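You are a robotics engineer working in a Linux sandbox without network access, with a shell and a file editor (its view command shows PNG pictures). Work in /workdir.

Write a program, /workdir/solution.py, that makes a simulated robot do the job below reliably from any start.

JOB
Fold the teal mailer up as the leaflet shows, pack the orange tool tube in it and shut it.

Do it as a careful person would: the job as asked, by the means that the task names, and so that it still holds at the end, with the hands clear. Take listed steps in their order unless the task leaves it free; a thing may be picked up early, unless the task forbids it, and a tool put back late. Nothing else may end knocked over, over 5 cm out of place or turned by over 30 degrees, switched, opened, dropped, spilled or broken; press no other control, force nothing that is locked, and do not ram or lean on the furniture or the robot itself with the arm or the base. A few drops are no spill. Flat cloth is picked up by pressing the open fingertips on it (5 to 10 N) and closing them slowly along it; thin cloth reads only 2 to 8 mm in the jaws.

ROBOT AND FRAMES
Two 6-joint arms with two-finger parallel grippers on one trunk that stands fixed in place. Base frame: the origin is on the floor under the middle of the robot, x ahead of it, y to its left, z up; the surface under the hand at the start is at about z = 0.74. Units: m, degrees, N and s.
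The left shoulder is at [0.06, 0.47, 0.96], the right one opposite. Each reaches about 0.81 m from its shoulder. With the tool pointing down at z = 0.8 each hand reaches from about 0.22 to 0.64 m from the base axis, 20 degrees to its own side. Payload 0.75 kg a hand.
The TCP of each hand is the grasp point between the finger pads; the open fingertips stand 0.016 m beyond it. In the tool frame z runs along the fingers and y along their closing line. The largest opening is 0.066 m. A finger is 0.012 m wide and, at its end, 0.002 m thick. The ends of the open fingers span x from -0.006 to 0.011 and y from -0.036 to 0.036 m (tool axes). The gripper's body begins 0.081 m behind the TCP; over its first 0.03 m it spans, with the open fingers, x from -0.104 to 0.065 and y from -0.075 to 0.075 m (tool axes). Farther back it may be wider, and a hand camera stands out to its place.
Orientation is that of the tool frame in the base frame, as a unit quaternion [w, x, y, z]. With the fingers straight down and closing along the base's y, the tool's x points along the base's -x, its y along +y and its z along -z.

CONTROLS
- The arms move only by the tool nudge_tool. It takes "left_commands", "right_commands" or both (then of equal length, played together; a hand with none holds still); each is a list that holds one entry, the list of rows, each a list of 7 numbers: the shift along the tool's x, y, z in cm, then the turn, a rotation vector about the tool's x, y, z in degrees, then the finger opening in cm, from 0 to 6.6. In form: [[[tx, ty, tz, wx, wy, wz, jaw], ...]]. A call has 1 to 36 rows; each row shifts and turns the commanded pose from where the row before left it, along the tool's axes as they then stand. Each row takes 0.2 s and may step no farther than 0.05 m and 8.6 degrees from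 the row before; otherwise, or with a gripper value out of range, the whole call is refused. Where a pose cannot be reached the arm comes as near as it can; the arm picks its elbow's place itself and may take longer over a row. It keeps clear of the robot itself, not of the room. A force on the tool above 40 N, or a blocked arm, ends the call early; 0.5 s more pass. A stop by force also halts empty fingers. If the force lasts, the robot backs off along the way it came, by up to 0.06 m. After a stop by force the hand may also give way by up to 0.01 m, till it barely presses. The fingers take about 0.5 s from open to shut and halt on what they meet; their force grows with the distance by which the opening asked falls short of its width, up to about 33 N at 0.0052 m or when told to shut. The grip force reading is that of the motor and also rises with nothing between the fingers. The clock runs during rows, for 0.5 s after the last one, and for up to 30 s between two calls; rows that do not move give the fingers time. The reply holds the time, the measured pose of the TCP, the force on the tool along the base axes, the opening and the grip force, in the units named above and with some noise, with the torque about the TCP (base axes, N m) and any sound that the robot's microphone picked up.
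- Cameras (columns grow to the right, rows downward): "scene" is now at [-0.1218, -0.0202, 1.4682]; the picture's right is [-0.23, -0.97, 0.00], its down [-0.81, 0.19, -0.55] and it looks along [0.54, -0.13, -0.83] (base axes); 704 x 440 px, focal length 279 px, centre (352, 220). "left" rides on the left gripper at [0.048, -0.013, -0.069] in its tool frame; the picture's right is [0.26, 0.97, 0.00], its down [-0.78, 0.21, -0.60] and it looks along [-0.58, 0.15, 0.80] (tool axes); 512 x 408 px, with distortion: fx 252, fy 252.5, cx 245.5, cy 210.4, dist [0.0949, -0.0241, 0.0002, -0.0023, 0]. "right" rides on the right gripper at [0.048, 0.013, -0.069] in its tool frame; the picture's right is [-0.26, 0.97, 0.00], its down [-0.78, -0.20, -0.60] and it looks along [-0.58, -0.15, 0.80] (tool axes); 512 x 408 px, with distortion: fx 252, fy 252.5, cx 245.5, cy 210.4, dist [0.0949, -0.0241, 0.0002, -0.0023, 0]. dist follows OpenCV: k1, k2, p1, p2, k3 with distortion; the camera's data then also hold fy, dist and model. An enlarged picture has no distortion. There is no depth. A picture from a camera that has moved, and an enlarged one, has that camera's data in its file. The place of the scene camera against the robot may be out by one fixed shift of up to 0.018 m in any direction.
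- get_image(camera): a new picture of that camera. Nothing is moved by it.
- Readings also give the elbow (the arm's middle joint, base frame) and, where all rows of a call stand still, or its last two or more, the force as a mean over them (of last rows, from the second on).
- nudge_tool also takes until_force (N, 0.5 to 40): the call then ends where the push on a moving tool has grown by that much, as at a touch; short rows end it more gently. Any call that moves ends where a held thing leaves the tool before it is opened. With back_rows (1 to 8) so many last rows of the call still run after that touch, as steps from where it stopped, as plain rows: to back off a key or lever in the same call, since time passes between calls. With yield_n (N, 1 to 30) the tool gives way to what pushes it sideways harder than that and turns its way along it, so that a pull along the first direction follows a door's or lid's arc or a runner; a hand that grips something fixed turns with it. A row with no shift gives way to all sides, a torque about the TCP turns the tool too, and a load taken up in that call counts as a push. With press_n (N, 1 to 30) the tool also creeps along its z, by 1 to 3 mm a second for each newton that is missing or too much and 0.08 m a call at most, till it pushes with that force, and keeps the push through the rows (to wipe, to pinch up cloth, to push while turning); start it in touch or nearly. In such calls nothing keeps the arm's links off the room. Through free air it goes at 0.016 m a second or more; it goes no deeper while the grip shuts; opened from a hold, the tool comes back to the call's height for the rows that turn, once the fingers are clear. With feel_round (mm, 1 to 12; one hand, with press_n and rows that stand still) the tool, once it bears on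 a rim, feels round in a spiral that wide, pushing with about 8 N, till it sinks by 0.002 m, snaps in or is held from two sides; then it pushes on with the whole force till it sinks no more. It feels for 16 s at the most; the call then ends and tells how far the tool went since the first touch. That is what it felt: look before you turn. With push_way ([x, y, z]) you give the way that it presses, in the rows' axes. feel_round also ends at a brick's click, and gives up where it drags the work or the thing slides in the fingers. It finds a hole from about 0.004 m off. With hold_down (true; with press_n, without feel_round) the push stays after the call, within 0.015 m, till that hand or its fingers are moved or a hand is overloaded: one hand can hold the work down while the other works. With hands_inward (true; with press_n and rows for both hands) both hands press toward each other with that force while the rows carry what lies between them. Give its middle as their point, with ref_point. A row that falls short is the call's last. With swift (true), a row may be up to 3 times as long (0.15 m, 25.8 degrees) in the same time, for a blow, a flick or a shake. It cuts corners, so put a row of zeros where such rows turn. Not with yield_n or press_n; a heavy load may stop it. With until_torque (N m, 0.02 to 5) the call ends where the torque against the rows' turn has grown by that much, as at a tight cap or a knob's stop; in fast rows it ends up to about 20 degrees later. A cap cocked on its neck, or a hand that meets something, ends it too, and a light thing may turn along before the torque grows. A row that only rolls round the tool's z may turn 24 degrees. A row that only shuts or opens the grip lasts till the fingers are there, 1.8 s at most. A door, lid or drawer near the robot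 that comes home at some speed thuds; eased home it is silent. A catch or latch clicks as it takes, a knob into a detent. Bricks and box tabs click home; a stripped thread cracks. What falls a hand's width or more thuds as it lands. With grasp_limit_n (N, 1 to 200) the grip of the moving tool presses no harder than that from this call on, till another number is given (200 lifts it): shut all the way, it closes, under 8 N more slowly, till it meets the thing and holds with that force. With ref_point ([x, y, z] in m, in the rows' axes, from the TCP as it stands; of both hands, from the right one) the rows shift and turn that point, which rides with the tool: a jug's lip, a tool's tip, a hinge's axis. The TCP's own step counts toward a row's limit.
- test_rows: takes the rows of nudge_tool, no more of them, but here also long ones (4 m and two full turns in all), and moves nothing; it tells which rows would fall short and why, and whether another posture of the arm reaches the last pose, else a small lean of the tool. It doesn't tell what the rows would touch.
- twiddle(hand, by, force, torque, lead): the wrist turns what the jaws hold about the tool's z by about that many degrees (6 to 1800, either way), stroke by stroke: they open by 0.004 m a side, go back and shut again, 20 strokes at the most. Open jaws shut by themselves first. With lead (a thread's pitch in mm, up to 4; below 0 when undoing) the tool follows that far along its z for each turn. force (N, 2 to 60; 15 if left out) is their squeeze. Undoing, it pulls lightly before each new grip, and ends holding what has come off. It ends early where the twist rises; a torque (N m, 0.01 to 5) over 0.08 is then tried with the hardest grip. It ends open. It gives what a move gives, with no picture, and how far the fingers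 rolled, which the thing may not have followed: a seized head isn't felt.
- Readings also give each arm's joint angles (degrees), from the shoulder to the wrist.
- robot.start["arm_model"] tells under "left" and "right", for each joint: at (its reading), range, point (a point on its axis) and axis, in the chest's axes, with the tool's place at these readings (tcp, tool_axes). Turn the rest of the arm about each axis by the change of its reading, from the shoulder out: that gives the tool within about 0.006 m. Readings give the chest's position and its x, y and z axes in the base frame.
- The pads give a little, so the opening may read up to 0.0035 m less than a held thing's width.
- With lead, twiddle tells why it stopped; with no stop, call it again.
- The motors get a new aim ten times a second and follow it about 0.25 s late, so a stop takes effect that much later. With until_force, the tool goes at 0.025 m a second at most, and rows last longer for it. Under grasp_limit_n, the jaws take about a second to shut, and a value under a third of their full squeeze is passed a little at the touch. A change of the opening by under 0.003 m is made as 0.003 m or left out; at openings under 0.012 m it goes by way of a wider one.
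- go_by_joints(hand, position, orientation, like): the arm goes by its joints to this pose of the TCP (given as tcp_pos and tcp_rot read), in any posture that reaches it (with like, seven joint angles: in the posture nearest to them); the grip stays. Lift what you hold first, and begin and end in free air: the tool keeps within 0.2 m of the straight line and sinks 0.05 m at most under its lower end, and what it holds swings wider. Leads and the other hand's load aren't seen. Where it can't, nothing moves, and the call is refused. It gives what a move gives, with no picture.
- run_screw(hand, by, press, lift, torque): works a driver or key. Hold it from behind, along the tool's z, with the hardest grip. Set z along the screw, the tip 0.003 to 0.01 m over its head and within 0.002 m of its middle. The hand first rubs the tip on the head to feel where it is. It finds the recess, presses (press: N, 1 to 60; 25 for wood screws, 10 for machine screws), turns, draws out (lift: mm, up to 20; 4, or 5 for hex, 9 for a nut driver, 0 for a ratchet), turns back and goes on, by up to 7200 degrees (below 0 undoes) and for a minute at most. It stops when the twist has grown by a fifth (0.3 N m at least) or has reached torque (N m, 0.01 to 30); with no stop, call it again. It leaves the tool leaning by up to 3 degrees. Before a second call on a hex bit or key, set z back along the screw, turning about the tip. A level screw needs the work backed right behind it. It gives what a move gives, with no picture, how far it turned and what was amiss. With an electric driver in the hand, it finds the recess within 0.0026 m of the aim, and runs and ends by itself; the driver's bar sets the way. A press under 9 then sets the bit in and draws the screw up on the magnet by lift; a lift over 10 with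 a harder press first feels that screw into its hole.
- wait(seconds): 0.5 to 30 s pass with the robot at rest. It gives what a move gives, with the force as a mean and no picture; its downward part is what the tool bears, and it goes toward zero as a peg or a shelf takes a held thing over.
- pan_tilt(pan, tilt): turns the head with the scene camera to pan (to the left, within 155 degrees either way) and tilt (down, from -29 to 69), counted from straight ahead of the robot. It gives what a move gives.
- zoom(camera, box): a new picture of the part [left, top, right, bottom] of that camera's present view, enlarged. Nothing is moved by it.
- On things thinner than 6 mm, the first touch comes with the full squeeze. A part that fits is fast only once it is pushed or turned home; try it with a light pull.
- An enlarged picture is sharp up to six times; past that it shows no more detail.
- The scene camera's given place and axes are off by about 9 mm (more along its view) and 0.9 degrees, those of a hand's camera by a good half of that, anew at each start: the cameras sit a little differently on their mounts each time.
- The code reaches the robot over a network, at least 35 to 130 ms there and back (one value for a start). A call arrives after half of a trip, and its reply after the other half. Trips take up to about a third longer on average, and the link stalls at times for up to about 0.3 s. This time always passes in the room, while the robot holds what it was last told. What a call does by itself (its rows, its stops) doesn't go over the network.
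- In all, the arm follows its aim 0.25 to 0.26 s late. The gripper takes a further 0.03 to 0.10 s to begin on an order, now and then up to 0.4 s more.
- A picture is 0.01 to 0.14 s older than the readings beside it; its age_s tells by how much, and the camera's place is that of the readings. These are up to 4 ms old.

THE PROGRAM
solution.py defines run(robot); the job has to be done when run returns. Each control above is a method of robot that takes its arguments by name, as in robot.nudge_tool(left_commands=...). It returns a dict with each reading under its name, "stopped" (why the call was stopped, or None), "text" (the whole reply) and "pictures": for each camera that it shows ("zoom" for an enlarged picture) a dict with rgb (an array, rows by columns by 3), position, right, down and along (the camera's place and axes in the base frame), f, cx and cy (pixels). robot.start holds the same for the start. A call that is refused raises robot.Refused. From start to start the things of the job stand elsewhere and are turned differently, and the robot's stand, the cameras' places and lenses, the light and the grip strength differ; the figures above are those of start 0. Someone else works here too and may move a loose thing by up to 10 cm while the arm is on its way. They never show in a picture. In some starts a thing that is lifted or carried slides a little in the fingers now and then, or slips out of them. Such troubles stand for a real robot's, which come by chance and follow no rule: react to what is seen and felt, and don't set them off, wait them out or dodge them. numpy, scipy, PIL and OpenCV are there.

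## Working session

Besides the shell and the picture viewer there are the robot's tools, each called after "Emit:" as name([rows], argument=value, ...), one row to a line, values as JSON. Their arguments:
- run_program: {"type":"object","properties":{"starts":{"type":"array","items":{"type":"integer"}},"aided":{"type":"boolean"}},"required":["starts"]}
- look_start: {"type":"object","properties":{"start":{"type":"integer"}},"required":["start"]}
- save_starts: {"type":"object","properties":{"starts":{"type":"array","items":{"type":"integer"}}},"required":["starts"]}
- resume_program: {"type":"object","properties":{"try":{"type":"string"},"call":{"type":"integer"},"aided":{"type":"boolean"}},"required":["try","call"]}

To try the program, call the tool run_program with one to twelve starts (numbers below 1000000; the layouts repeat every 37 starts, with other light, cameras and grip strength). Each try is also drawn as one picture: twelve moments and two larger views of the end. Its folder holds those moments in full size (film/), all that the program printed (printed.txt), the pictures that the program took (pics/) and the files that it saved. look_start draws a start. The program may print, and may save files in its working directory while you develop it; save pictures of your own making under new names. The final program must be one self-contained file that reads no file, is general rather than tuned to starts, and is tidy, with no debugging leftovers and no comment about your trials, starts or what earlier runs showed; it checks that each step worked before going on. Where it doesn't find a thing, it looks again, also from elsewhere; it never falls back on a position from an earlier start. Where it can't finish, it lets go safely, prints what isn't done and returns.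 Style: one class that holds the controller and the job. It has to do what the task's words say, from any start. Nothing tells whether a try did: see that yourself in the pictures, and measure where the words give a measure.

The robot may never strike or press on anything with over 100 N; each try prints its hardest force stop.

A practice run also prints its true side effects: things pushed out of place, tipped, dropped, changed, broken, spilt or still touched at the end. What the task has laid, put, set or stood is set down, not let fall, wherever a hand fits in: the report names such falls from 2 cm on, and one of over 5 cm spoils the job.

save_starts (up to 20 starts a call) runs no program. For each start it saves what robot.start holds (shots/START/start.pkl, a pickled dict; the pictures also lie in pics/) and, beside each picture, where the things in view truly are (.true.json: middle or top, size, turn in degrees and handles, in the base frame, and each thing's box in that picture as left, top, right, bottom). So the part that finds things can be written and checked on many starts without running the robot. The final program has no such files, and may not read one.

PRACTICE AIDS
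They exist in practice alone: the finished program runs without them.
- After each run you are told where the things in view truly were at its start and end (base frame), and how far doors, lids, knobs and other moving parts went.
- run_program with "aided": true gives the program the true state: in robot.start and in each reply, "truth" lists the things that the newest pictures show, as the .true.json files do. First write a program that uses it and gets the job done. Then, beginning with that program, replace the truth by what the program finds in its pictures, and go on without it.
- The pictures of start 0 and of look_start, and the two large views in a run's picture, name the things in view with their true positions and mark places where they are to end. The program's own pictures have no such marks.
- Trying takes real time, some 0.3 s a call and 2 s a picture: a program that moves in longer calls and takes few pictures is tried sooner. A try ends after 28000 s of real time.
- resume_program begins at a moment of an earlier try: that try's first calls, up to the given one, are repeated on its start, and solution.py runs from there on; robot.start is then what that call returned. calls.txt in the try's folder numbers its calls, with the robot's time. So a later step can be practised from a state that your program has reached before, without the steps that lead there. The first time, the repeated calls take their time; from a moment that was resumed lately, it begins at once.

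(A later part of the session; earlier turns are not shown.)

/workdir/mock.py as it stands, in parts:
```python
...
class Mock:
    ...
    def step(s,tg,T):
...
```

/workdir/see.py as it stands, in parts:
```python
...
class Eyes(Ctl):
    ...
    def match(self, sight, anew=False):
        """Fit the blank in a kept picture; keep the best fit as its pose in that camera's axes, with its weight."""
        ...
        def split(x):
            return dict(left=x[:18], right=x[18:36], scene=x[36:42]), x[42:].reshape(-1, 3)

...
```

```bash
cd /workdir && sed -n 275,521p ops.py
```

```text
        if tilt is None:
            span = inner - (hinge + r * way(outer) - 2 * way(outer + 90))
            tilt, jaw = np.degrees(np.arctan2(span[2], -span[1])), np.linalg.norm(span) - 1.5
        return self.at(hand, inner, self.astride(max(tilt, 5), 11), jaw, (0, *push), finger=1)

    def fold_side(self, hand):
        self.hold(OTHER[hand], (-10, 30, 3), (125, 22, 75))
        clicks = self.clicks
        if self.rolled(hand):
            self.reach({hand: [self.at(hand, (-26, v, z), self.astride(5, 11), 30) for v, z in ((190, 130), (90, 75))]}, near=-UPRIGHT)
            self.move({hand: [self.at(hand, (-26, 90, 23), self.astride(5, 11), 30)]}, 60)
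        else:
            if self.angles[hand + ' outer'] < 25:
                self.raise_side(hand)
            else:
                self.reach({hand: [self.roller(hand, 25, 16, 0, (0, 0), s=75, tilt=60, jaw=50)]}, near=-UPRIGHT)
            self.roll_side(hand)
        self.latch_side(hand)
        self.tabs[hand] += self.clicks - clicks
        self.let_go(OTHER[hand])

    def raise_side(self, hand):
        """Pry the flap's end up, reach under it and stand the outer wall up."""
        flat = lambda v, z: self.at(hand, (-10, v, z), self.astride(57, 0), 66, finger=-1)

        def way(a, tilt, gap=0, r=42):
            p = np.array([-10, 93.5, 1.5]) + turn(X, a) @ [0, r, -2.5 - gap]
            return self.at(hand, p, self.astride(tilt, 0), 66, finger=-1)

        self.pry(hand, (0, 150), 56.5, 55, self.astride(15, 0), -UPRIGHT)
        self.move({hand: [flat(235, 40)]}, 80)
        self.look(hand)
        if self.angles[hand + ' top'] + self.angles[hand + ' inner'] + 2 * self.angles[hand + ' outer'] < 7:
            raise RuntimeError(f'the {hand} flap did not come up')
        self.move({hand: [flat(222, 6)]}, 80)
        self.move({hand: [flat(205, 3), flat(190, 4), flat(170, 10), flat(150, 14), flat(135, 14)]}, 40, 1)
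        self.note('under', *self.where(hand, -1), shot=1)
        self.move({hand: [way(45, 50), way(65, 44), way(84, 36)]}, 40, 5)
        self.note('up', *self.where(hand, -1), shot=1)
        self.move({hand: [way(60, 40), way(40, 44), way(40, 44, 6), way(40, 50, 18, 125)]}, 80)
        self.note('free', shot=1)

    def roll_side(self, hand):
        """Roll the flap over the ears and down inside them."""
        way = lambda *a, **k: self.roller(hand, *a, **k)
        self.move({hand: [way(25, 16, 0, (0, 0), s=75, tilt=60, jaw=50), way(31, 16, 0, (0, 0), s=40, tilt=64, jaw=50)]}, 80)
        for a in ((58, 28, 0, (-2, 0)), (74, 48, 0, (-3, -1))):
            self.move({hand: [way(*a, s=40, tilt=64, jaw=52)]}, 40, 1, 20)
            self.note('roll', *a[:2], *self.where(hand, 1), shot=a[0] > 60)
        for a in ((85, 75, 44, (-5, -2)), (87, 110, 38, (-5, -4)), (87, 140, 25, (-5, -4)), (88, 158, 17, (-4, -1))):
            self.move({hand: [way(*a)]}, 30, 1, 20)
            self.note('roll', *a[:2], *self.where(hand, 1), shot=1)
            if self.miss(hand) > 13:
                raise RuntimeError(f'the {hand} flap has caught on the ears')

    def latch_side(self, hand):
        """Pinch the doubled wall, so that its tabs stand over their slots, then press its top till they click in."""
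        def way(z, push=0, jaw=0, u=-26, v=90, tilt=5):
            return self.at(hand, (u, v, z), self.astride(tilt, 11), jaw, push * Z)

        for _ in range(5):
            self.move({hand: [way(20, 1)]}, 30, 3, grasp_limit_n=200)
            width = self.width(hand)
            self.note('pinch', *self.where(hand), width, shot=1)
            if width < 10.3:
                break
            v = 96 - width / 2      # the tabs rub on the floor; leaning the jaws outward lifts the inner wall off it
            self.move({hand: [way(21, 1, v=v, tilt=np.clip(width + 1, 13, 19))]}, 30, 2, 20)
            self.note('lean', *self.where(hand), self.width(hand), shot=1)
            self.move({hand: [way(21, 1, v=v)]}, 30, 1, 20, grasp_limit_n=8)
        self.move({hand: [way(18, -6), way(15, -17)]}, 20, 3, grasp_limit_n=10)
        self.note('shear', *self.where(hand), self.width(hand), shot=1)
        self.move({hand: [way(15, -6), way(15, 0, 26)]}, hold=1, grasp_limit_n=200)
        top = lambda z, push=0: way(z, push, 0, -15, 87.5, 8)
        self.move({hand: [way(70, 0, 26), top(68)]}, 80, 1)
        self.note('open', shot=1)
        self.move({hand: [top(57, -4), top(56, -18)]}, 30, 4)
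        self.note('seated', *self.where(hand), shot=1)
        self.move({hand: [top(57), top(75)]}, 50)
        self.leave(hand, up=30)

    # ------------------------------------------------------------ the tube

    def take_tube(self, hand, R):
        """Grip the tube across its middle."""
        place = self.tube[0]
        way = lambda back, jaw: (place + 0.011 * Z - back / 1000 * R[:, 2], R, jaw, 0 * Z)
        self.reach({hand: [way(110, 56), way(60, 56)]})
        seen = self.spot_tube(place)
        if seen and np.linalg.norm(seen[0] - place) > 0.012:
            raise RuntimeError('the tube has been moved')
        self.move({hand: [way(0, 56)]}, 60, 1)
        self.move({hand: [way(0, 0)]}, hold=4)
        self.note('took', self.width(hand), shot=1)

    def carry(self, hand, way, speed=100):
        for point in way:
            if self.width(hand) < 20:
                raise RuntimeError('the tube is not in the jaws')
            self.move({hand: [point]}, speed, 1)

    def park_tube(self):
        """Carry the tube, just above the bench, out of the blank's way; the right hand passes it on if need be."""
        (place, axes), heading = self.tube, heading_of(self.tube[1])
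        leanings = sorted(product(range(0, 56, 5), (0, 8, -8, 15, -15)), key=lambda a: a[0] + 2 * abs(a[1]))
        for hand, goal in (('left', self.parking), ('right', np.array([0.38, 0.02, TABLE]))):
            for (pitch, side), azimuth, swing in product(leanings, (heading, heading + 180), (30, 0, 60, -30)):
                R = turn(axes[:, 0], side) @ lean(azimuth, pitch, azimuth + 180 * (pitch > 20))
                point = lambda p, z, share=0: (p + z / 1000 * Z, turn(Z, share * swing * SIDE[hand]) @ R, 0, 0 * Z)
                way = [point(place, 36), point(np.minimum(place, [0.45, 1, 1]), 36), point(goal, 36, 1), point(goal, 18, 1)]
                if cos(azimuth) < 0.3 and self.within_reach(hand, [point(place, 11), *way]):
                    self.take_tube(hand, R)
                    self.carry(hand, way)
                    self.carry(hand, [point(goal, 10, 1)], 30)
                    self.tube = goal, axes
                    tip, R, _ = self.goal[hand]
                    self.move({hand: [(tip, R, 45, 0 * Z), (tip, R, 45, 0 * Z), (tip - 0.04 * R[:, 2], R, 45, 0 * Z)]}, 80)
                    return self.leave(hand, up=40)
        raise RuntimeError('the tube is out of reach')

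    def in_box(self, u, v, z, jaw=0):
        return self.at('left', (u, v, z), lean(170, 12, -90), jaw)

    def pack_tube(self):
        """Bring the tube over the box, and see how it sits in the jaws before it goes in."""
        self.take_tube('left', lean(0, 0, heading_of(self.tube[1]) % 180 - 180))
        self.carry('left', [self.rise('left', 15), self.in_box(-30, 290, 40), self.in_box(-35, 230, 90), self.in_box(-25, 0, 90)])
        tip = self.true_tip('left')[0]
        seen = self.spot_tube(np.array([*tip[:2], TABLE]), 1000 * (tip[2] - TABLE) - 11)
        self.look()
        slip = np.clip(1000 * (tip - seen[0]) @ self.axes[:, 1], -40, 40) if seen else 0
        self.note('offset', slip)
        v = slip - np.clip(slip, -12, 12)      # the fingers hide much of the tube, so a small offset may be unreal
        self.carry('left', [self.in_box(-20, v, 80), self.in_box(-9, v, 35)], 60)
        self.lay_tube(v)

    def centre_tube(self):
        """Shift the tube to the middle of the box, where the lid's wings pass its ends."""
        u, v, _ = 1000 * (self.tube[0] - self.origin) @ self.axes
        self.approach({'left': [self.in_box(-40, 170, 130, 38), self.in_box(-30, v, 100, 38)]})
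        self.move({'left': [self.in_box(u - 3, v, 65, 38), self.in_box(u, v, 17, 38)]}, 50, 1)
        self.move({'left': [self.in_box(u, v, 17)]}, hold=3)
        self.carry('left', [self.in_box(u, v, 23), self.in_box(-9, 0, 23)], 30)
        self.lay_tube(0, 17)

    def lay_tube(self, v, z=14):
        self.carry('left', [self.in_box(-9, v, z)], 30)
        self.tube = self.origin, self.axes
        self.note('down', *self.where('left'), shot=1)
        self.move({'left': [self.in_box(-9, v, z, 33)]}, hold=2)
        self.move({'left': [self.in_box(-12, v, 65, 33), self.in_box(-30, 0, 100, 33), self.in_box(-40, 170, 130, 33)]}, 100)
        self.leave('left', up=10)

    # ------------------------------------------------------------- the lid

    def fold_wing(self, hand):
        """With the lid's top in the other hand, sweep the wing forward with one finger and pinch it to the lid."""
        holder, R = OTHER[hand], turn(-Y, 90) @ turn(Z, -15) @ lean(90, 90)
        top = lambda v, z, jaw, push=0, u=57: self.at(holder, (u, v, z), lean(90, 38, 90), jaw, -push * Z)
        way = lambda n, out, jaw, z=122, push=0: self.at(hand, (56.5 - n, 82.5 + out, z), R, jaw, -push * Y, -1)
        self.approach({holder: [top(140, 250, 50), top(20, 232, 50)]})
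        self.move({holder: [top(-15, 167, 50)]}, 80)
        self.move({holder: [top(-15, 167, 0)]}, hold=3)
        self.move({holder: [top(-15, 167, 0, 4, 66), top(-15, 166, 0, 9, 70)]}, hold=1)
        if self.width(holder) < 1:
            raise RuntimeError('the lid is not in the jaws')
        self.holder = holder
        self.note('lid held', *self.where(holder), self.width(holder), shot=1)
        self.reach({hand: [way(-18, 120, 0, 160), way(-20, 70, 0, 135)]}, near=-UPRIGHT)
        for n, out, jaw, push in ((-18, 34, 0, 0), (2, 34, 14, 0), (16, 28, 30, 2), (24, 17, 42, 3), (25, 4, 46, 4),
                                  (22, -10, 44, 5), (15, -20, 36, 5)):
            self.move({hand: [way(n, out, jaw, push=push)]}, 35, 1)
            self.note('wing', shot=n in (24, 15))
        self.move({hand: [way(-5, -24, 0, push=3)]}, hold=3)
        self.note('pinched', self.width(hand), shot=1)
        self.robot.wait(seconds=2)
        self.move({hand: [way(14, -22, 36), way(22, 10, 40, 124), way(20, 70, 40, 140)]}, 60)
        self.leave(hand, up=30)
        self.move({holder: [top(-15, 167, 0), top(-15, 167, 30), top(20, 232, 30), top(140, 250, 30)]}, 80)
        self.holder = None
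        self.leave(holder, up=1)

    def shut_lid(self):
        self.hold('right', (-5, 90, 57), (95, 35, 90), 13)
        self.look('lid')
        lid, tuck = self.angles['lid'], self.angles['tuck']
        if lid < 15 and tuck < 30:
            self.fold_tuck('left')
            self.lead_lid('left', 0, 46)
        else:
            self.reach({'left': [self.at('left', (-10, v, 230), lean(90, 25, -90), 50) for v in (150, -10)]})
            if lid < 62:
                self.lead_lid('left', lid, np.clip(tuck, 46, 70))
        self.press_lid('left')
        self.let_go('right')

    def fold_tuck(self, hand):
        """Bend the tuck flap forward in the jaws; it must stay springy, for its push on the front wall keeps the lid shut."""
        def way(tuck, tool, jaw, push=0, gap=0, r=33):
            p = 109.3 * Z + r * along(tuck) + (2 + gap) * along(tuck - 90)
            return self.at(hand, p + [56.5, 20, 54.7], turn(-Y, tool) @ lean(90, 19, -90), jaw, -push * p / np.linalg.norm(p), 1)

        self.reach({hand: [self.at(hand, (50, 150, 245), lean(90, 19, -90), 40), way(0, 0, 40, gap=18, r=68)]})
        self.move({hand: [way(0, 0, 40, gap=18)]}, 80)
        self.move({hand: [way(0, 0, 0, gap=-1)]}, hold=3)
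        self.note('grip', self.width(hand), shot=1)
        if self.width(hand) < 1:
            raise RuntimeError('the tuck flap is not in the jaws')
        self.move({hand: [way(tuck, tool, 0, push) for tuck, tool, push in (
            (15, 20, 3), (40, 45, 8), (70, 65, 10), (90, 72, 12), (105, 76, 14))]}, 30, 8, 20)
        self.note('tuck', shot=1)
        self.move({hand: [way(55, 55, 0), way(50, 50, 24, gap=9), way(50, 50, 24, gap=9, r=70), way(15, 15, 0, r=70)]}, 50)
        self.note('bent', shot=1)

    def on_lid(self, hand, p, tilt, jaw, push, finger):
        """A fingertip's corner at p from the lid's crease, the tool leaning so far to the front."""
        side = np.interp(tilt, (0, 22), (30, 8))
        return self.at(hand, p + [56.5, -10, 54.7] + 5.3 * sin(side) * along(tilt), turn(-Y, tilt) @ lean(90, side, -90), jaw, push, finger)

    def lead_lid(self, hand, start, bent):
        """Lead lid and tuck flap down with a fingertip on each, till the flap's end is inside the front wall."""
        def way(lid, tuck, push=0, gap=0, spare=0, r=35):
            lid = max(lid, start)
            tilt = np.clip(max(lid + tuck / 2 - 90, start - 20), 0, 28)
            p = 109.3 * along(lid) + r * along(lid + tuck) + (1.5 + gap) * along(lid + tuck - 90)
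            jaw = min((p @ along(lid + 90) + 1.5) / cos(lid - tilt) - 1.4 + spare, 66)
            return self.on_lid(hand, p + 0.8 * along(tilt + 90), tilt, jaw, -push * p / np.linalg.norm(p), -1)

        self.move({hand: [way(0, bent - 25, gap=6, spare=20, r=66), way(0, bent - 18, gap=6, spare=20, r=40)]}, 60)
        for a in ((3, bent + 4, 1, 0, 14, 40), (6, max(66, bent + 8), 2, 0, 12, 40), (8, 84, 4, 0, 10, 38), (8, 100, 4, 0, 5),
                  (12, 108, 4), (22, 108, 4), (33, 108, 4), (44, 110, 4), (54, 113, 4), (61, 113, 4), (67, 111, 4, 0, 0, 33),
                  (71, 109, 4, 0, 0, 30), (74, 106, 4, 0, 0, 25)):
            self.follow(hand, [way(*a)], rounds=0 if a[0] < 50 else 1)
            self.note('shut', *a[:2], self.width(hand), shot=a[0] in (8, 33) or a[0] > 50)
            if a[0] > 50 and self.miss(hand) > 12:
                raise RuntimeError('the tuck flap has missed the box')

    def press_lid(self, hand):
        """Lift the front finger off the tuck flap and over the front wall, while the other one pushes the lid home."""
        for a, r, tilt, jaw, force in ((75, 79, 12, 36, 2), (77, 84, 5, 50, 3), (84, 86, 4, 56, 4), (90, 86, 4, 56, 9)):
            way = self.on_lid(hand, r * along(a) + 2 * along(a - 90), tilt, jaw, force * along(a + 90), 1)
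            self.move({hand: [way]}, 30, 1 if a < 90 else 10, trim=0.5)
            self.note('shut', a, shot=1)
            if self.true_tip(hand)[0][2] - way[0][2] > 0.014:
                raise RuntimeError('the lid is stuck')
        self.move({hand: [self.rise(hand, 1), self.rise(hand, 50)]}, 40)
        self.leave(hand)
```

```bash
cd /workdir && cat job.py harness.py st.sh lg.sh build.py
```

```text
from ops import *


class Job(Ops):
    def __init__(self, robot):
        self.robot, self.reply = robot, robot.start
        self.fault = dict(left=np.zeros(18), right=np.zeros(18), scene=np.zeros(6))
        self.sights, self.places, self.wide, self.pan = [], [], None, None
        self.jaw = {h: self.width(h) for h in SIDE}
        self.sent, self.goal, self.push, self.drift, self.trim = {}, {}, {}, {}, {}
        self.origin, self.axes, self.angles = np.array([0.3, 0, TABLE]), np.eye(3), dict(FLAT)
        self.end = 1      # -1 mirrors the waypoints from the back of the mailer to its front
        self.tube = self.gap = self.foot = self.wood = self.parking = None
        self.calibrated = self.packed = False
        self.overfold = dict(back=149, front=150)      # how far each end wall is pressed over
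        self.stands = dict(back=0, front=0)            # and where it stood after that
        self.holder = None                             # the hand that holds the mailer down
        self.clicks, self.tabs, self.tries = 0, Counter(), Counter()
        self.resync()

    # ------------------------------------------------------------- the job

    def survey(self):
        for hand in SIDE:
            self.jump(hand, self.home(hand, REST))
        self.find_blank(range(-180, 180, 5))
        self.calibrate((WIDE_VIEWS, UPRIGHT))
        self.study_bench()
        self.parking = np.array([0.49, min(self.gap + 0.24, 0.41), TABLE])

    def refine(self):
        self.calibrate((WIDE_VIEWS + CLOSE_VIEWS, UPRIGHT), (FLIPPED_VIEWS, -UPRIGHT))
        self.calibrated = True

    def lane(self, edge, least):
        """The y nearest the middle at which a finger prying at this edge keeps off the gap in the bench."""
        return min((y for y in np.arange(least, 0.1, 0.002) if not -0.016 < self.gap - y - edge < 0.025), key=abs)

    def placing(self, x, y, slack=1):
        """The step that slides the mailer to this place, or None if it lies there."""
        if (np.abs(self.misplaced(x, y)) > slack * np.array([10, 6, 3])).any():
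            return 'slide the mailer', lambda: self.slide(x, y), ()

    def next_step(self):
        """What to do next, going by the last look: its name, its action and the creases that it may move."""
        angles = self.angles
        if not self.packed:
            self.find_tube()
            u, v, _ = np.abs(1000 * (self.tube[0] - self.origin) @ self.axes)
            if all(map(self.rolled, SIDE)) and u < 45 and v < 30:
                if v > 6.5 and self.tries['centre the tube'] < 3:
                    return 'centre the tube', self.centre_tube, ()
                self.packed = True
            elif np.linalg.norm(self.tube[0] - self.parking) > 0.03:
                return 'put the tube aside', self.park_tube, ()
        for end, x in (('back', np.clip(self.foot - 0.285, 0.28, 0.345)), ('front', 0.42)):
            if self.stands[end] < (83 if end == 'back' else 85):
                return (self.placing(x, self.lane(0.144, -0.03)) or (not self.calibrated and ('measure the arms', self.refine, ()))
                        or (f'raise the {end} wall', lambda: self.fold_wall(end), (end + ' wall', f'left {end} ear', f'right {end} ear')))
        home = 0.385, self.lane(0.2065, max(self.gap - 0.27, 0))
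        for hand, end in product(SIDE, ENDS):
            wall, ear = end + ' wall', f'{hand} {end} ear'
            if angles[ear] < 80 and angles[hand + ' outer'] < 25:
                name = f'ease the {wall} for the {ear}'
                if not 74 < angles[wall] < 89.5 and self.tries[name] < 4:
                    to = 95 if angles[wall] < 84 else 78 - 12 * self.tries[name]
                    return self.placing(*home, 1.5) or (name, lambda: self.nudge_wall(end, to), (wall,))
                return self.placing(*home, 1.5) or (f'fold the {ear}', lambda: self.fold_ear(hand, end), (ear,))
        for hand in SIDE:
            if not self.rolled(hand) or self.tabs[hand] < 2 and self.tries[f'fold the {hand} side'] < 3:
                name, tried = f'bring the back wall upright for the {hand} side', self.tries[f'fold the {hand} side']
                if step := self.placing(*home, 3 if tried else 1.3 if hand == 'left' else 2):
                    return step
                if angles['back wall'] < (84 if tried else 85.5) and self.tries[name] < min(2 + tried, 5):
                    return name, lambda: self.nudge_wall('back', 94), ('back wall',)
                return f'fold the {hand} side', lambda: self.fold_side(hand), (hand,)
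        for hand in SIDE:
            if angles[hand + ' wing'] < 85 and angles['lid'] < 20:
                return self.placing(*home, 2.5) or (f'fold the {hand} wing', lambda: self.fold_wing(hand), (hand + ' wing',))
        if not self.packed:
            return self.placing(*home, 2.5) or ('pack the tube', self.pack_tube, ())
        if angles['lid'] < 88:
            return self.placing(*home, 2.5) or ('shut the lid', self.shut_lid, ('lid',))

    def work(self):
        while step := self.next_step():
            name, act, creases = step
            self.tries[name] += 1
            self.note('STEP ' + name)
            if self.tries[name] > (16 if name == 'slide the mailer' else 5):
                raise RuntimeError(f'could not {name}')
            try:
                act()
            except (RuntimeError, self.robot.Refused) as trouble:
                print(f'While trying to {name}: {trouble}')
                self.back_off()
            self.end = 1
            self.look(*creases)
            self.note('DONE')


def run(robot):
    job = Job(robot)
    try:
        job.survey()
        job.work()
        print('The mailer is folded, packed and shut.')
    except (RuntimeError, robot.Refused) as trouble:
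        print(f'The job is not finished: {trouble}.')
        job.back_off()
import sys,pickle,os,time,traceback; sys.path.insert(0,'/workdir')
import numpy as np
from job import *
import job,ops,see
np.set_printoptions(precision=3,suppress=True,linewidth=200)
ab=lambda k:''.join(w[0] for w in k.split())
def mine(n):
    n=n.replace('teal mailer ','')
    for a,b in(('outer wall','outer'),('wall top','top'),('inner wall','inner'),('lid wing','wing'),('tuck flap','tuck')): n=n.replace(a,b)
    return n
class Spy:
    """counts calls, keeps the last truth"""
    def __init__(s,robot,n=0): s.r=robot; s.start=robot.start; s.Refused=robot.Refused; s.n=n; s.T={}; s.pics=0; s.heard=''; s.t=0; s.log=open('log.txt','a',buffering=1); s.top=0
    def __getattr__(s,name):
        f=getattr(s.r,name)
        def call(**k):
            try: r=f(**k)
            except s.Refused as e: s.log.write(f'REFUSED {name} {e}\n'); raise
            finally: s.n+=1
            s.t=r.get('t',s.t)
            if r.get('pictures'): s.T={mine(t['name']):t for t in r.get('truth',[])}; s.pics+=1
            s.heard+=''.join(' '+l for l in r.get('text','').split('\n') if l.startswith('heard'))
            for h in SIDE:
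                F=np.array(r.get(h+'_contact_force',[0]))
                if np.linalg.norm(F)>31: s.log.write(f"#{s.n} {s.t:.0f}s FORCE {h[0]} {F.round().astype(int)}\n")
            if r.get('stopped') and 'left the tool' not in r['stopped']: s.log.write(f"STOP #{s.n} {r['stopped'][:150]}\n")
            return r
        return call
class Dev(Job):
    mock=False; qh=None; shots=True; until=None; only=None; view={}
    def out(s,t):
        if s.mock: print(t)
        else: s.robot.log.write(f'#{s.robot.n} {s.robot.t:.0f}s {t}{s.robot.heard}\n'); s.robot.heard=''
    def truth(s): return {mine(t['name']):t for t in s.robot.reply()['truth']} if s.mock else s.robot.T
    def offs(s,origin,axes):
        m=s.truth().get('teal mailer')
        return f" M{(1000*axes.T@(np.array(m['centre'])-origin)-[0,0,1.5]).round().astype(int)} {(m['yaw']+90-heading_of(axes)+180)%360-180:.0f} t{m['tilt']}" if m else ''
    def seen(s,best):
        T=s.truth(); A=best[1]; t=f"look {1000*best[0][0][0]:.0f} {1000*best[0][0][1]:.0f} {heading_of(best[0][1]):.0f} sh{share(best):.2f} n{sum(best[2].values()):.0f}"+s.offs(*best[0])+' |'
        for n in PANELS:
            tr=T.get(n,{}).get('now')
            if abs(A[n])>4 or tr is not None and abs(tr)>4: t+=f" {ab(n)}={A[n]:.0f}"+(f"({tr:.0f})" if tr is not None and abs(tr-A[n])>1.5 else '' if tr is not None else '?')
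        s.out(t)
    def note(s,tag,*a,shot=0):
        if tag.startswith('STEP') and s.until and s.until(s,tag[5:]): raise StopIteration
        if tag=='DONE':
            if not s.mock: s.save(f'c{s.robot.n}')
            return
        if s.only and tag not in s.only and not tag.startswith('STEP'): return
        t=f"{tag} {' '.join(f'{x:.1f}' for x in a)}"
        if tag=='tube':
            x=s.truth().get('orange tool tube')
            if x: t+=f" true {1000*x['centre'][0]:.0f} {1000*x['centre'][1]:.0f} {x['yaw']:.0f} z{1000*x['centre'][2]-740:.0f} t{x['tilt']}"
        if shot and s.shots or s.mock:
            if not s.mock:
                tips=[s.true_tip(h)[0] for h in SIDE]; P=[s.origin+s.axes@c for c in block((-.06,-.09,0),(.06,.09,.05))]+[p+d for p in tips if np.linalg.norm(p-s.origin)<0.42 and p[2]<0.97 for d in block([-.03]*3,[.03]*3)]
                s.picture(np.array(P))
            t+=' | '+' '.join(f"{ab(k)}={x['now']:.0f}" for k,x in sorted(s.truth().items()) if k in PANELS and abs(x.get('now',0))>2.5)+' |'+s.offs(s.origin,s.axes)
        for h in SIDE:
            if s.goal[h][0][2]>0.97 or abs(s.goal[h][0][1])>0.33 or tag in('tube','adjust','bench'): continue
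            e=1000*s.axes.T@(s.true_tip(h)[0]-s.goal[h][0])
            if np.linalg.norm(e)>3.5: t+=f' {h[0]}err{e.round().astype(int)}'
        if s.mock:
            t+=' '+s.robot.report()+(' '+str(np.degrees(s.goal[s.qh][2]).round().astype(int)) if s.qh else '')
            if shot: s.robot.shot(tag,**s.view)
        s.out(t)
    def save(s,name):
        d={k:v for k,v in s.__dict__.items() if k not in('robot','until')}; d['sights']=[] if s.calibrated else s.sights; d['reply']={k:v for k,v in s.reply.items() if k!='pictures'}
        pickle.dump(d,open(name+'.pkl','wb'))
    @classmethod
    def load(k,robot,path):
        s=k.__new__(k); s.__dict__.update(pickle.load(open(path,'rb'))); s.robot=robot; return s
def go(robot,state=None,until=None,shots=True,before=None):
    """whole job, or from a saved state 'runs/NNN_startX/cN'"""
    r=Spy(robot,int(state.split('/c')[-1]) if state else 0); s=Dev.load(r,f'/workdir/{state}.pkl') if state else Dev(r); s.until=until; s.shots=shots
    try:
        if not state: s.survey(); s.note('DONE')
        if before: before(s)
        s.work(); print('FINISHED',r.t)
    except StopIteration: print('until',r.n)
    except (RuntimeError,robot.Refused) as e: print('FAILED',e); s.back_off()
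    print({k:v for k,v in s.tries.items() if v>1})
class MockDev(Dev):
    mock=True; DROOP=0
    def look(s,*c,**k):
        T=s.truth(); t=T['teal mailer']; s.origin=np.array([*t['centre'][:2],0.74]); s.axes=turn(Z,t['yaw']+90); s.angles.update({k:x['now'] for k,x in T.items() if 'now' in x})
    def spot_tube(s,near,lifted=0):
        t=s.truth()['orange tool tube']; return (np.array([*t['centre'][:2],0.74]),turn(Z,t['yaw']))
    def find_tube(s): s.tube=s.spot_tube(0)
def mocked(view={},gap=0.218,foot=0.62,**kw):
    import mock
    r=mock.Mock(foot=foot,**kw); s=MockDev(r); s.view=view; s.gap=gap; s.foot=foot; s.parking=np.array([0.49,min(gap+.24,.41),.74]); s.calibrated=True
    for h in SIDE: s.jump(h,s.home(h,REST))
    s.look(); s.find_tube(); return s
def clearance(s,h,way,ang={},skip=(),near=None,other=True):
    """least gap (mm) of the hand at a waypoint to the things of the surrogate"""
    import mujoco
    r=s.robot; m=r.m
    if not hasattr(r,'d2'): r.d2=mujoco.MjData(m)
    d=r.d2; d.qpos[:]=r.d.qpos
    try: q=s.solve(h,way[0],way[1],np.array([0,.5,1.3,0,1.5,0]) if near is None else near)
    except RuntimeError: return -99,'reach',None
    d.qpos[r.ai[h]:r.ai[h]+8]=[*q,way[2]/2000,way[2]/2000]
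    for n,i in zip(r.N,r.qa):
        for k in(n,n.split(' ',1)[-1]):
            if k in ang: d.qpos[i]=np.radians(ang[k])
    mujoco.mj_kinematics(m,d); best=(40,'')
    for g in r.G[h]:
        for o in r.O+(r.G[OTHER[h]] if other else []):
            if 'finger' in r.names[g] and r.names[o] in skip: continue
            if r.names[o]!='table' and np.linalg.norm(d.geom_xpos[g]-d.geom_xpos[o])>m.geom_rbound[g]+m.geom_rbound[o]+0.04: continue
            e=1000*mujoco.mj_geomDistance(m,d,g,o,0.04,None)
            if 'finger' in r.names[g]: e=e*3+6
            if e<best[0] and e not in(0,6): best=(e,r.names[g].split()[1]+'|'+r.names[o])
    return round(best[0]),best[1],np.degrees(q).round().astype(int)
def leans(s,h,cases,azs,tilts,rolls,jaw=0,finger=0,n=6,skip=('floor',),other=False):
    res=[]
    for az in azs:
      for tilt in tilts:
        for roll in rolls:
            c=min((clearance(s,h,s.at(h,p,lean(az,tilt,roll),jaw,finger=finger),ang,skip,other=other) for p,ang in cases),key=lambda c:c[0])
            if c[2] is not None and abs(c[2][[3,5]]).max()<160 and abs(c[2][4])>20 and c[2][2]>45: res.append((c[0],az,tilt,roll,c[1],c[2]))
    res.sort(key=lambda r:-r[0])
    for r in res[:n]: print('  ',*r)
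def best(s,h,cases,x0,jaw=0,finger=0,skip=('floor','table'),flip=False,n=250,sig=(12,4,15),other=False,q5=18):
    """local random search of (az,tilt,roll)"""
    rng=np.random.default_rng(0); near=np.array([0,.5,1.3,0,-20 if flip else 20,0])
    def f(x):
        c=min((clearance(s,h,s.at(h,p,lean(*x),jaw,finger=finger),ang,skip,near,other) for p,ang in cases),key=lambda c:c[0])
        if c[2] is None: return (-99,'',None)
        return (c[0]-max(0,abs(c[2][[3,5]]).max()-155)-2*max(0,q5-abs(c[2][4])),*c[1:])
    x=np.array(x0,float); b=f(x)
    for i in range(n):
        y=(x+rng.normal(size=3)*sig*rng.choice([.3,1,2])).round(); c=f(y)
        if c[0]>=b[0]: x,b=y,c
    print('  ',b[0],x.astype(int),*b[1:]); return x
#!/bin/bash
# st.sh run : steps per start, compact
for d in /workdir/runs/$1*; do echo "== $(basename $d)"; grep -E "STEP|STOP|REFUSED" $d/log.txt | sed -E 's/ [0-9]+s STEP//; s/ the / /g; s/fold |raise | mailer//g; s/left /l-/; s/right /r-/; s/ $//; s/(STOP.{40}).*/\1/' | tr '\n' ';'; echo; done
#!/bin/bash
# lg.sh run from to [grep -v pattern]; K=keys to keep
awk -v a=$2 -v b=$3 '{n=substr($1,2)+0; if ($1 ~ /^#/) last=n; if (last>=a && last<=b) print}' /workdir/runs/$1*/log.txt | grep -v -E " (adjust|tube) ${4:+|$4}" | sed -E 's/ [0-9]+s / /; s/ t0//; s/ n[0-9]+ M/ M/; s/\[ +/[/g' | python3 -c "
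import sys,re,os
K=os.environ.get('K')
for l in sys.stdin:
    if K: l=re.sub(r' ([a-z]+)=[-0-9()?]+',lambda m:m.group(0) if m.group(1) in K.split() else '',l)
    l=re.sub(r'(-?\d+)\.0\b',r'\1',l); l=re.sub(' +',' ',l).replace('| |','|').replace('| M','M').rstrip()
    print(l[:int(os.environ.get('W',150))])"
"""merge ctl/see/ops/job into the one-class file final.py"""
import re,ast,sys
HEAD='''"""Fold the teal mailer, pack the orange tube in it and shut it.

The arms are first measured against the flat blank. From then on a model of the card's panels is fitted to a new picture
after every step, and the next step is chosen from what that shows. Each crease is bent so far past its angle that it
springs back to it.
"""
from collections import Counter
from itertools import product

import cv2
import numpy as np
from scipy.ndimage import map_coordinates
from scipy.optimize import least_squares
from scipy.spatial.transform import Rotation
'''
def parts(f):
    s=open(f).read(); s=re.sub(r'^(from|import) .*\n','',s,flags=re.M)
    top,_,rest=re.split(r'^(class \w+.*:)\n',s,flags=re.M); body,_,tail=rest.partition('\n\ndef run(')
    return top.strip('\n'),body.strip('\n'),tail
(ct,cb,_),(st,sb,_),(ot,ob,_),(jt,jb,tail)=map(parts,('ctl.py','see.py','ops.py','job.py'))
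cb=cb.replace('    DROOP = 1\n\n','').replace('self.DROOP * ','')
init,_,job=jb.partition('\n\n    # ---'); job='    # ---'+job
s=HEAD+'\n'+ct+'\n\n\n'+st+'\n'+ot+'\n\n\nclass Job:\n    """The two arms, the cameras, and the steps of the job."""\n\n'+'\n\n'.join((init,cb,sb,ob,job))+'\n\n\ndef run('+tail
s=re.sub(r'^ *self\.(note|seen)\(.*\n','',s,flags=re.M)
ast.parse(s); open('final.py','w').write(s); print(len(s.split('\n')),'lines; longest',max(map(len,s.split('\n'))))
```

```bash
cd /workdir && ls runs | tail -8; grep -E "^#(59[0-9]|6[0-6][0-9]) " runs/065_start5/log.txt | cut -c1-210 | sed -E 's/ (lo|lt|li|ro|rt|ri|lfe|lbe|rfe|rbe)=[-0-9()?]+//g'
```

```text
063_start13
063_start4
063_start7
064_start12
065_start0
065_start10
065_start16
065_start5
#591 926s pinched 5.9 | bw=89 fw=90 lw=99 l=6 rw=172 t=3 | M[-6  0  9] -2 t9
#597 940s look 382 -4 3 sh0.84 n273 M[-5 -1 -1] 0 t0 | fw=88 bw=91 t=4(0) lw=99 rw=99
#598 940s tube 486.0 401.0 20.0 79.1 true 483 395 20 z13 t0
#598 940s STEP pack the tube 
#601 948s tube 486.0 401.0 20.0 78.9 true 483 395 20 z13 t0
#604 953s took 25.5 | bw=90 lw=99 rw=99 | M[-5 -1  0] 0 t0
#609 962s tube 357.0 -19.0 -82.0 48.5 true 352 -10 93 z89 t12
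#610 962s look 382 -4 3 sh0.89 n226 M[-5 -1 -1] 0 t0 | fw=89 bw=91 lw=99 rw=99
#610 962s offset 14.2
#614 968s down -6.9 0.9 18.3 | bw=90 fw=90 | M[-5 -1  0] 0 t0 lerr[ 2 -1  4]
#618 976s look 382 -4 3 sh0.84 n270 M[-5 -1 -1] 0 t0 | fw=89? bw=91? t=4(0) lw=99 rw=99
#619 976s tube 381.0 -19.0 -88.0 60.7 true 372 -7 93 z16 t0
#619 976s STEP centre the tube 
#622 982s look 382 -4 3 sh0.88 n220 M[-5 -1  0] 0 t0 | fw=89 bw=91 lw=98 rw=99
#628 990s down -6.6 0.3 18.0 | bw=90 fw=90 | M[-5 -1  0] 0 t0
#632 998s look 382 -4 3 sh0.81 n264 M[-5 -1 -1] 0 t0 | fw=88? bw=91? t=4(0) lw=99 rw=99
#633 998s tube 381.0 11.0 90.0 60.6 true 371 9 93 z16 t0
#633 998s STEP centre the tube 
#636 1004s look 382 -4 3 sh0.88 n212 M[-5 -1 -1] 0 t0 | fw=89 bw=90 lw=98 rw=98
#642 1013s down -10.7 1.1 17.0 | bw=90 fw=90 | M[-5 -1  0] 0 t0
#646 1021s look 382 -4 3 sh0.77 n255 M[-6 -1 -1] -0 t0 | fw=87? bw=91? t=4(0) lw=99 rw=99
#647 1021s tube 378.0 -22.0 -86.0 53.8 true 368 -8 94 z16 t0
#647 1021s STEP centre the tube 
#650 1027s look 381 -4 3 sh0.82 n201 M[-5 -1  0] -0 t0 | fw=88 bw=91(90) lw=98 rw=98
#656 1036s down -9.7 -0.5 18.0 | bw=90 fw=89 | M[-5 -1  0] -0 t0
#660 1044s look 381 -4 3 sh0.79 n256 M[-6 -1 -1] 0 t0 | fw=87? bw=91? t=4(0) lw=99 rw=99
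#661 1044s tube 378.0 11.0 92.0 57.1 true 368 10 94 z16 t0
#661 1044s STEP shut the lid 
#664 1051s look 381 -4 3 sh0.78 n254 M[-6 -1 -1] 0 t0 | fw=87(89) bw=91(90) l=-4(-0) t=4(0) lw=99 rw=99
#668 1055s look 381 -4 3 sh0.79 n257 M[-5 -1 -1] -0 t0 | fw=88(89) bw=92(90) l=-5(-0) t=5(0) lw=99 rw=99
#669 1055s look 381 -4 3 sh0.81 n262 M[-5 -1 -1] 0 t0 | fw=88(89) bw=91(90) l=-4(-0) t=5(0) lw=99 rw=99
```

```bash
cd /workdir && K="bw fw l t lbe rbe lfe rfe" W=170 ./lg.sh 065_start10 340 420
```

```text
#341 sweep | bw=86 fw=85 lbe=92 lfe=92 rbe=29 rfe=-20 M[0 -1 0] 0
#342 sweep
#344 sweep | bw=88 fw=85 lbe=92 lfe=92 rbe=85 rfe=-20 M[0 -1 0] 0
#345 sweep
#347 sweep | bw=80 fw=85 lbe=92 lfe=92 rbe=136 rfe=-20 M[0 -1 0] 0
#349 pinched 57 75 29.4 4.7 | bw=84 fw=85 lbe=92 lfe=92 rbe=172 rfe=-20 M[0 -1 0] 0
#354 look 387 -3 -1 sh0.80 M[0 -1 0] 0 | fw=84? bw=83? lfe=91 lbe=93 rfe=-19? rbe=91
#355 STEP fold the right front ear
#358 look 387 -3 -1 sh0.82 M[0 -1 -1] 0 | fw=84 bw=83 lfe=91 lbe=91 rfe=-19 rbe=91
#362 look 387 -3 -1 sh0.85 M[0 -1 0] 0 | fw=85 bw=83 lfe=92 lbe=91 rfe=-19 rbe=91
#366 sweep
#367 sweep
#369 sweep | bw=83 fw=88 lbe=92 lfe=92 rbe=92 rfe=34 M[0 -1 0] 0
#370 sweep
#372 sweep | bw=83 fw=90 lbe=92 lfe=92 rbe=92 rfe=85 M[0 -1 0] 0
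#373 sweep
#375 sweep | bw=83 fw=82 lbe=92 lfe=92 rbe=92 rfe=133 M[0 -1 0] 0
#377 pinched 56.3 73.8 28.9 4.7 | bw=83 fw=87 lbe=92 lfe=92 rbe=92 rfe=172 M[1 -1 0] 0
#382 look 388 -3 -1 sh0.77 M[0 -1 0] 0 | fw=84? bw=83? lfe=90 lbe=92 rfe=90? rbe=92
#383 STEP bring the back wall upright for the left side
#386 look 388 -3 -1 sh0.76 M[0 -1 -1] 0 | fw=85 bw=83 lfe=90 lbe=92 rfe=91 rbe=91
#390 look 388 -3 -1 sh0.80 M[0 -1 -1] 0 | fw=85 bw=83 lfe=90 lbe=92 rfe=92 rbe=91
#395 pushed 54.3 73.5 39.4 | bw=92 fw=86 lbe=92 lfe=92 l=5 rbe=92 rfe=92 M[-5 0 0] 3 lerr[-2 2 -2] rerr[-5 0 1]
#401 look 384 -2 2 sh0.79 M[-1 -1 0] 0 | fw=85? bw=92? lfe=90 lbe=91 rfe=91? rbe=92?
#402 STEP fold the left side
#405 look 395 0 2 sh0.12 M[1 28 24] -0 t24 | fw=86 bw=92(71) l=3(62) t=-1(10) lfe=90 lbe=91 rfe=91 rbe=92
#407 look 423 32 2 sh0.24 M[-29 -3 19] -0 t21 | fw=84(86) bw=91(58) l=3(76) t=-1(7) lfe=86(92) lbe=94(92) rfe=91 rbe=92
#410 look 390 29 2 sh0.57 M[0 -1 -1] -0 | fw=85? bw=93? l=4(37) lfe=90(92) lbe=92 rfe=91? rbe=92?
#412 look 390 29 2 sh0.58 M[0 -1 -1] -0 | fw=85? bw=93? l=4(37) lfe=90 lbe=92 rfe=91? rbe=92?
#413 look 386 31 2 sh0.58 M[3 -3 -1] -0 | fw=60? bw=95? l=8(37) t=12(3) lfe=92 lbe=92 rfe=90? rbe=89?
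#414 STEP slide the mailer
#418 look 390 29 2 sh0.54 M[0 -1 0] -0 | fw=85? bw=92? l=3(37) lfe=90(92) lbe=92 rfe=91 rbe=92
#420 look 390 29 2 sh0.55 M[0 -1 -1] -0 | fw=85? bw=93? l=3(37) lfe=90 lbe=92 rfe=91 rbe=92
```

```bash
cd /workdir && cat pv.py; ls runs/065_start10/pics | sed -n '1,400p' | grep -E "^(39[5-9]|40[0-9]|41[0-3])" | tr '\n' ' '; sed -n '396,412p' runs/065_start10/calls.txt | cut -c1-200; python3 pv.py 2 0.9 065_start10:401,405,407,410
```

```text
"""pv.py COLS SCALE run:call,call,... -> m.png (pictures by call number; last picture at or before that call)"""
import sys,glob,os
from PIL import Image,ImageDraw
def files(run):
    d=glob.glob(f'/workdir/runs/{run}*')[0]; C=[l.split() for l in open(d+'/calls.txt')]
    N=[int(c[0]) for c in C if c[3] in('zoom','get_image')]
    F=sorted(f for f in glob.glob(d+'/pics/*.png') if not os.path.basename(f).startswith('000'))
    if len(F)>len(N):
        Z=[f for f in F if 'zoom' in f]; NZ=[int(c[0]) for c in C if c[3]=='zoom']; return dict(zip(NZ[-len(Z):],Z))
    return dict(zip(N[-len(F):],F))
def path(run,n): F=files(run); return F[max(k for k in F if k<=n)]
if __name__=='__main__':
    cols,sc=int(sys.argv[1]),float(sys.argv[2]); L=[]
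    for a in sys.argv[3:]:
        run,ns=a.split(':')
        for n in ns.split(','):
            i=Image.open(path(run,int(n))).convert('RGB'); i=i.resize((int(704*sc),int(440*sc)),Image.LANCZOS); d=ImageDraw.Draw(i); d.rectangle([0,0,110,11],fill=(0,0,0)); d.text((2,0),f'{run} {n}',fill=(255,255,0)); L.append(i)
    w,h=L[0].size; W=Image.new('RGB',(w*cols,h*-(-len(L)//cols)))
    for k,i in enumerate(L): W.paste(i,(k%cols*w,k//cols*h))
    W.save('/workdir/m.png')
396_zoom.json 396_zoom.png 397_zoom.json 397_zoom.png 400_zoom.json 400_zoom.png 404_zoom.json 404_zoom.png 412_zoom.json 412_zoom.png 396 607.8 s nudge_tool
397 609.8 s nudge_tool
398 612.5 s nudge_tool
399 614.1 s nudge_tool
400 618.1 s nudge_tool
401 618.2 s zoom
402 618.6 s zoom
403 623.1 s go_by_joints
404 626.9 s nudge_tool
405 626.9 s zoom
406 627.1 s get_image
407 627.4 s zoom
408 629.6 s nudge_tool
409 633.2 s nudge_tool
410 633.2 s zoom
411 634.0 s get_image
412 634.3 s zoom
```

View /workdir/m.png

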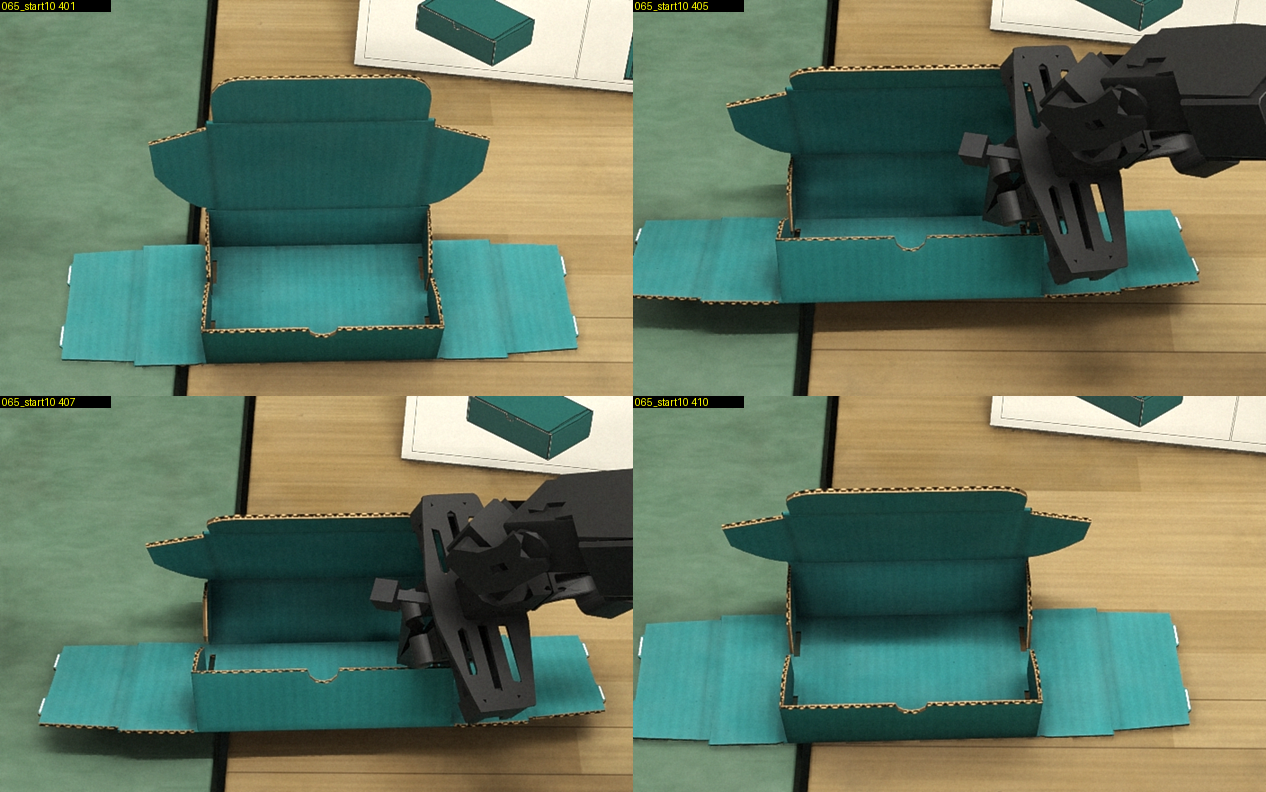

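```bash
cd /workdir && ls runs/065_start10 | grep -v pkl; grep -H "moved" runs/0[56]*/printed.txt | cut -c1-140; python3 - <<'E'
import glob,re
for f in sorted(glob.glob('runs/0[56]*/log.txt')):
    prev=None; step=''
    for l in open(f):
        if 'STEP' in l: step=l.strip()
        m=re.match(r'#(\d+) \d+s look (-?\d+) (-?\d+) (-?\d+) sh([\d.]+)',l)
        if m and float(m[5])>0.55:
            p=[int(m[k]) for k in(1,2,3,4)]
            if prev and p[0]-prev[0]<12 and ((p[1]-prev[1])**2+(p[2]-prev[2])**2)**.5>14 and 'slide' not in step: print(f[5:16],step,prev,p)
            elif prev and p[0]-prev[0]<8 and 'slide' in step and p[0]-int(step.split()[0][1:])<6 and ((p[1]-prev[1])**2+(p[2]-prev[2])**2)**.5>14: print(f[5:16],step,prev,p)
            prev=p
E
```

```text
calls.txt
film
film.png
log.txt
pics
printed.txt
solution.py
runs/057_start4/printed.txt:While trying to put the tube aside: the tube has been moved
runs/057_start4/printed.txt:While trying to put the tube aside: the tube has been moved
runs/057_start4/printed.txt:While trying to put the tube aside: the tube has been moved
runs/057_start4/printed.txt:While trying to put the tube aside: the tube has been moved
runs/057_start4/printed.txt:While trying to put the tube aside: the tube has been moved
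runs/058_start2/printed.txt:While trying to slide the mailer: the mailer has been moved
runs/058_start4/printed.txt:While trying to raise the front wall: it found no way there; nothing moved
runs/058_start7/printed.txt:While trying to put the tube aside: the tube has been moved
runs/060_start6/printed.txt:While trying to fold the left side: the mailer has been moved
runs/060_start9/printed.txt:While trying to fold the left side: the mailer has been moved
runs/065_start16/printed.txt:While trying to fold the left side: the mailer has been moved
runs/065_start16/printed.txt:While trying to fold the left side: the mailer has been moved
058_start1/ #182 294s STEP raise the front wall [223, 426, 3, 1] [226, 443, 39, -14]
058_start1/ #244 397s STEP raise the front wall [267, 420, 1, 0] [270, 436, 34, -15]
058_start1/ #288 471s STEP raise the front wall [319, 420, 0, 0] [324, 452, 30, -15]
058_start2/ #160 264s STEP raise the front wall [201, 422, 2, 0] [206, 436, 36, -14]
058_start2/ #222 367s STEP raise the front wall [243, 423, 5, -1] [248, 442, 37, -15]
058_start2/ #264 439s STEP raise the front wall [287, 419, 2, -1] [292, 450, 31, -16]
058_start2/ #293 484s STEP slide the mailer [292, 450, 31, -16] [297, 435, 36, -16]
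058_start4/ #198 334s STEP raise the front wall [229, 429, 0, 1] [232, 441, 34, -15]
058_start4/ #248 418s STEP raise the front wall [269, 422, 4, -1] [272, 439, 38, -16]
058_start4/ #290 490s STEP raise the front wall [320, 421, 1, 0] [323, 437, 34, -15]
058_start4/ #339 573s STEP raise the front wall [370, 423, 4, -1] [373, 440, 26, -15]
058_start7/ #190 307s STEP raise the front wall [231, 427, 3, 2] [234, 435, 44, -11]
058_start7/ #252 409s STEP raise the front wall [274, 421, 1, 1] [277, 435, 35, -14]
058_start7/ #308 510s STEP raise the front wall [330, 423, 5, 0] [335, 441, 35, -16]
059_start12 #573 937s STEP fold the left side [579, 385, 5, 0] [588, 375, -9, 0]
059_start12 #606 992s STEP fold the left side [612, 387, 2, -1] [621, 377, -12, -1]
060_start6/ #177 286s STEP raise the front wall [219, 424, 4, 1] [227, 477, 51, -3]
060_start6/ #177 286s STEP raise the front wall [227, 477, 51, -3] [235, 532, 69, 2]
060_start6/ #445 709s STEP fold the left side [444, 384, 18, 3] [448, 384, 37, 4]
060_start9/ #453 724s STEP fold the left side [452, 386, 47, 2] [458, 391, 80, 3]
065_start0/ #178 274s STEP raise the front wall [226, 430, 7, 4] [228, 447, 11, 5]
065_start0/ #178 274s STEP raise the front wall [252, 447, 11, 5] [257, 464, 12, 6]
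065_start10 #171 274s STEP raise the front wall [219, 433, -1, 4] [221, 448, -1, 5]
065_start10 #171 274s STEP raise the front wall [248, 448, -2, 5] [253, 464, -4, 6]
065_start10 #402 618s STEP fold the left side [401, 384, -2, 2] [410, 390, 29, 2]
065_start10 #435 661s STEP fold the left side [434, 390, 4, 0] [445, 426, 50, 3]
065_start16 #396 608s STEP fold the left side [395, 385, 16, 2] [399, 384, 31, 3]
065_start16 #403 622s STEP fold the left side [402, 384, 31, 3] [406, 384, 46, 4]
065_start5/ #180 290s STEP raise the front wall [228, 427, -9, 4] [230, 441, -10, 2]
065_start5/ #180 290s STEP raise the front wall [257, 441, -11, 2] [262, 456, -12, 4]
```

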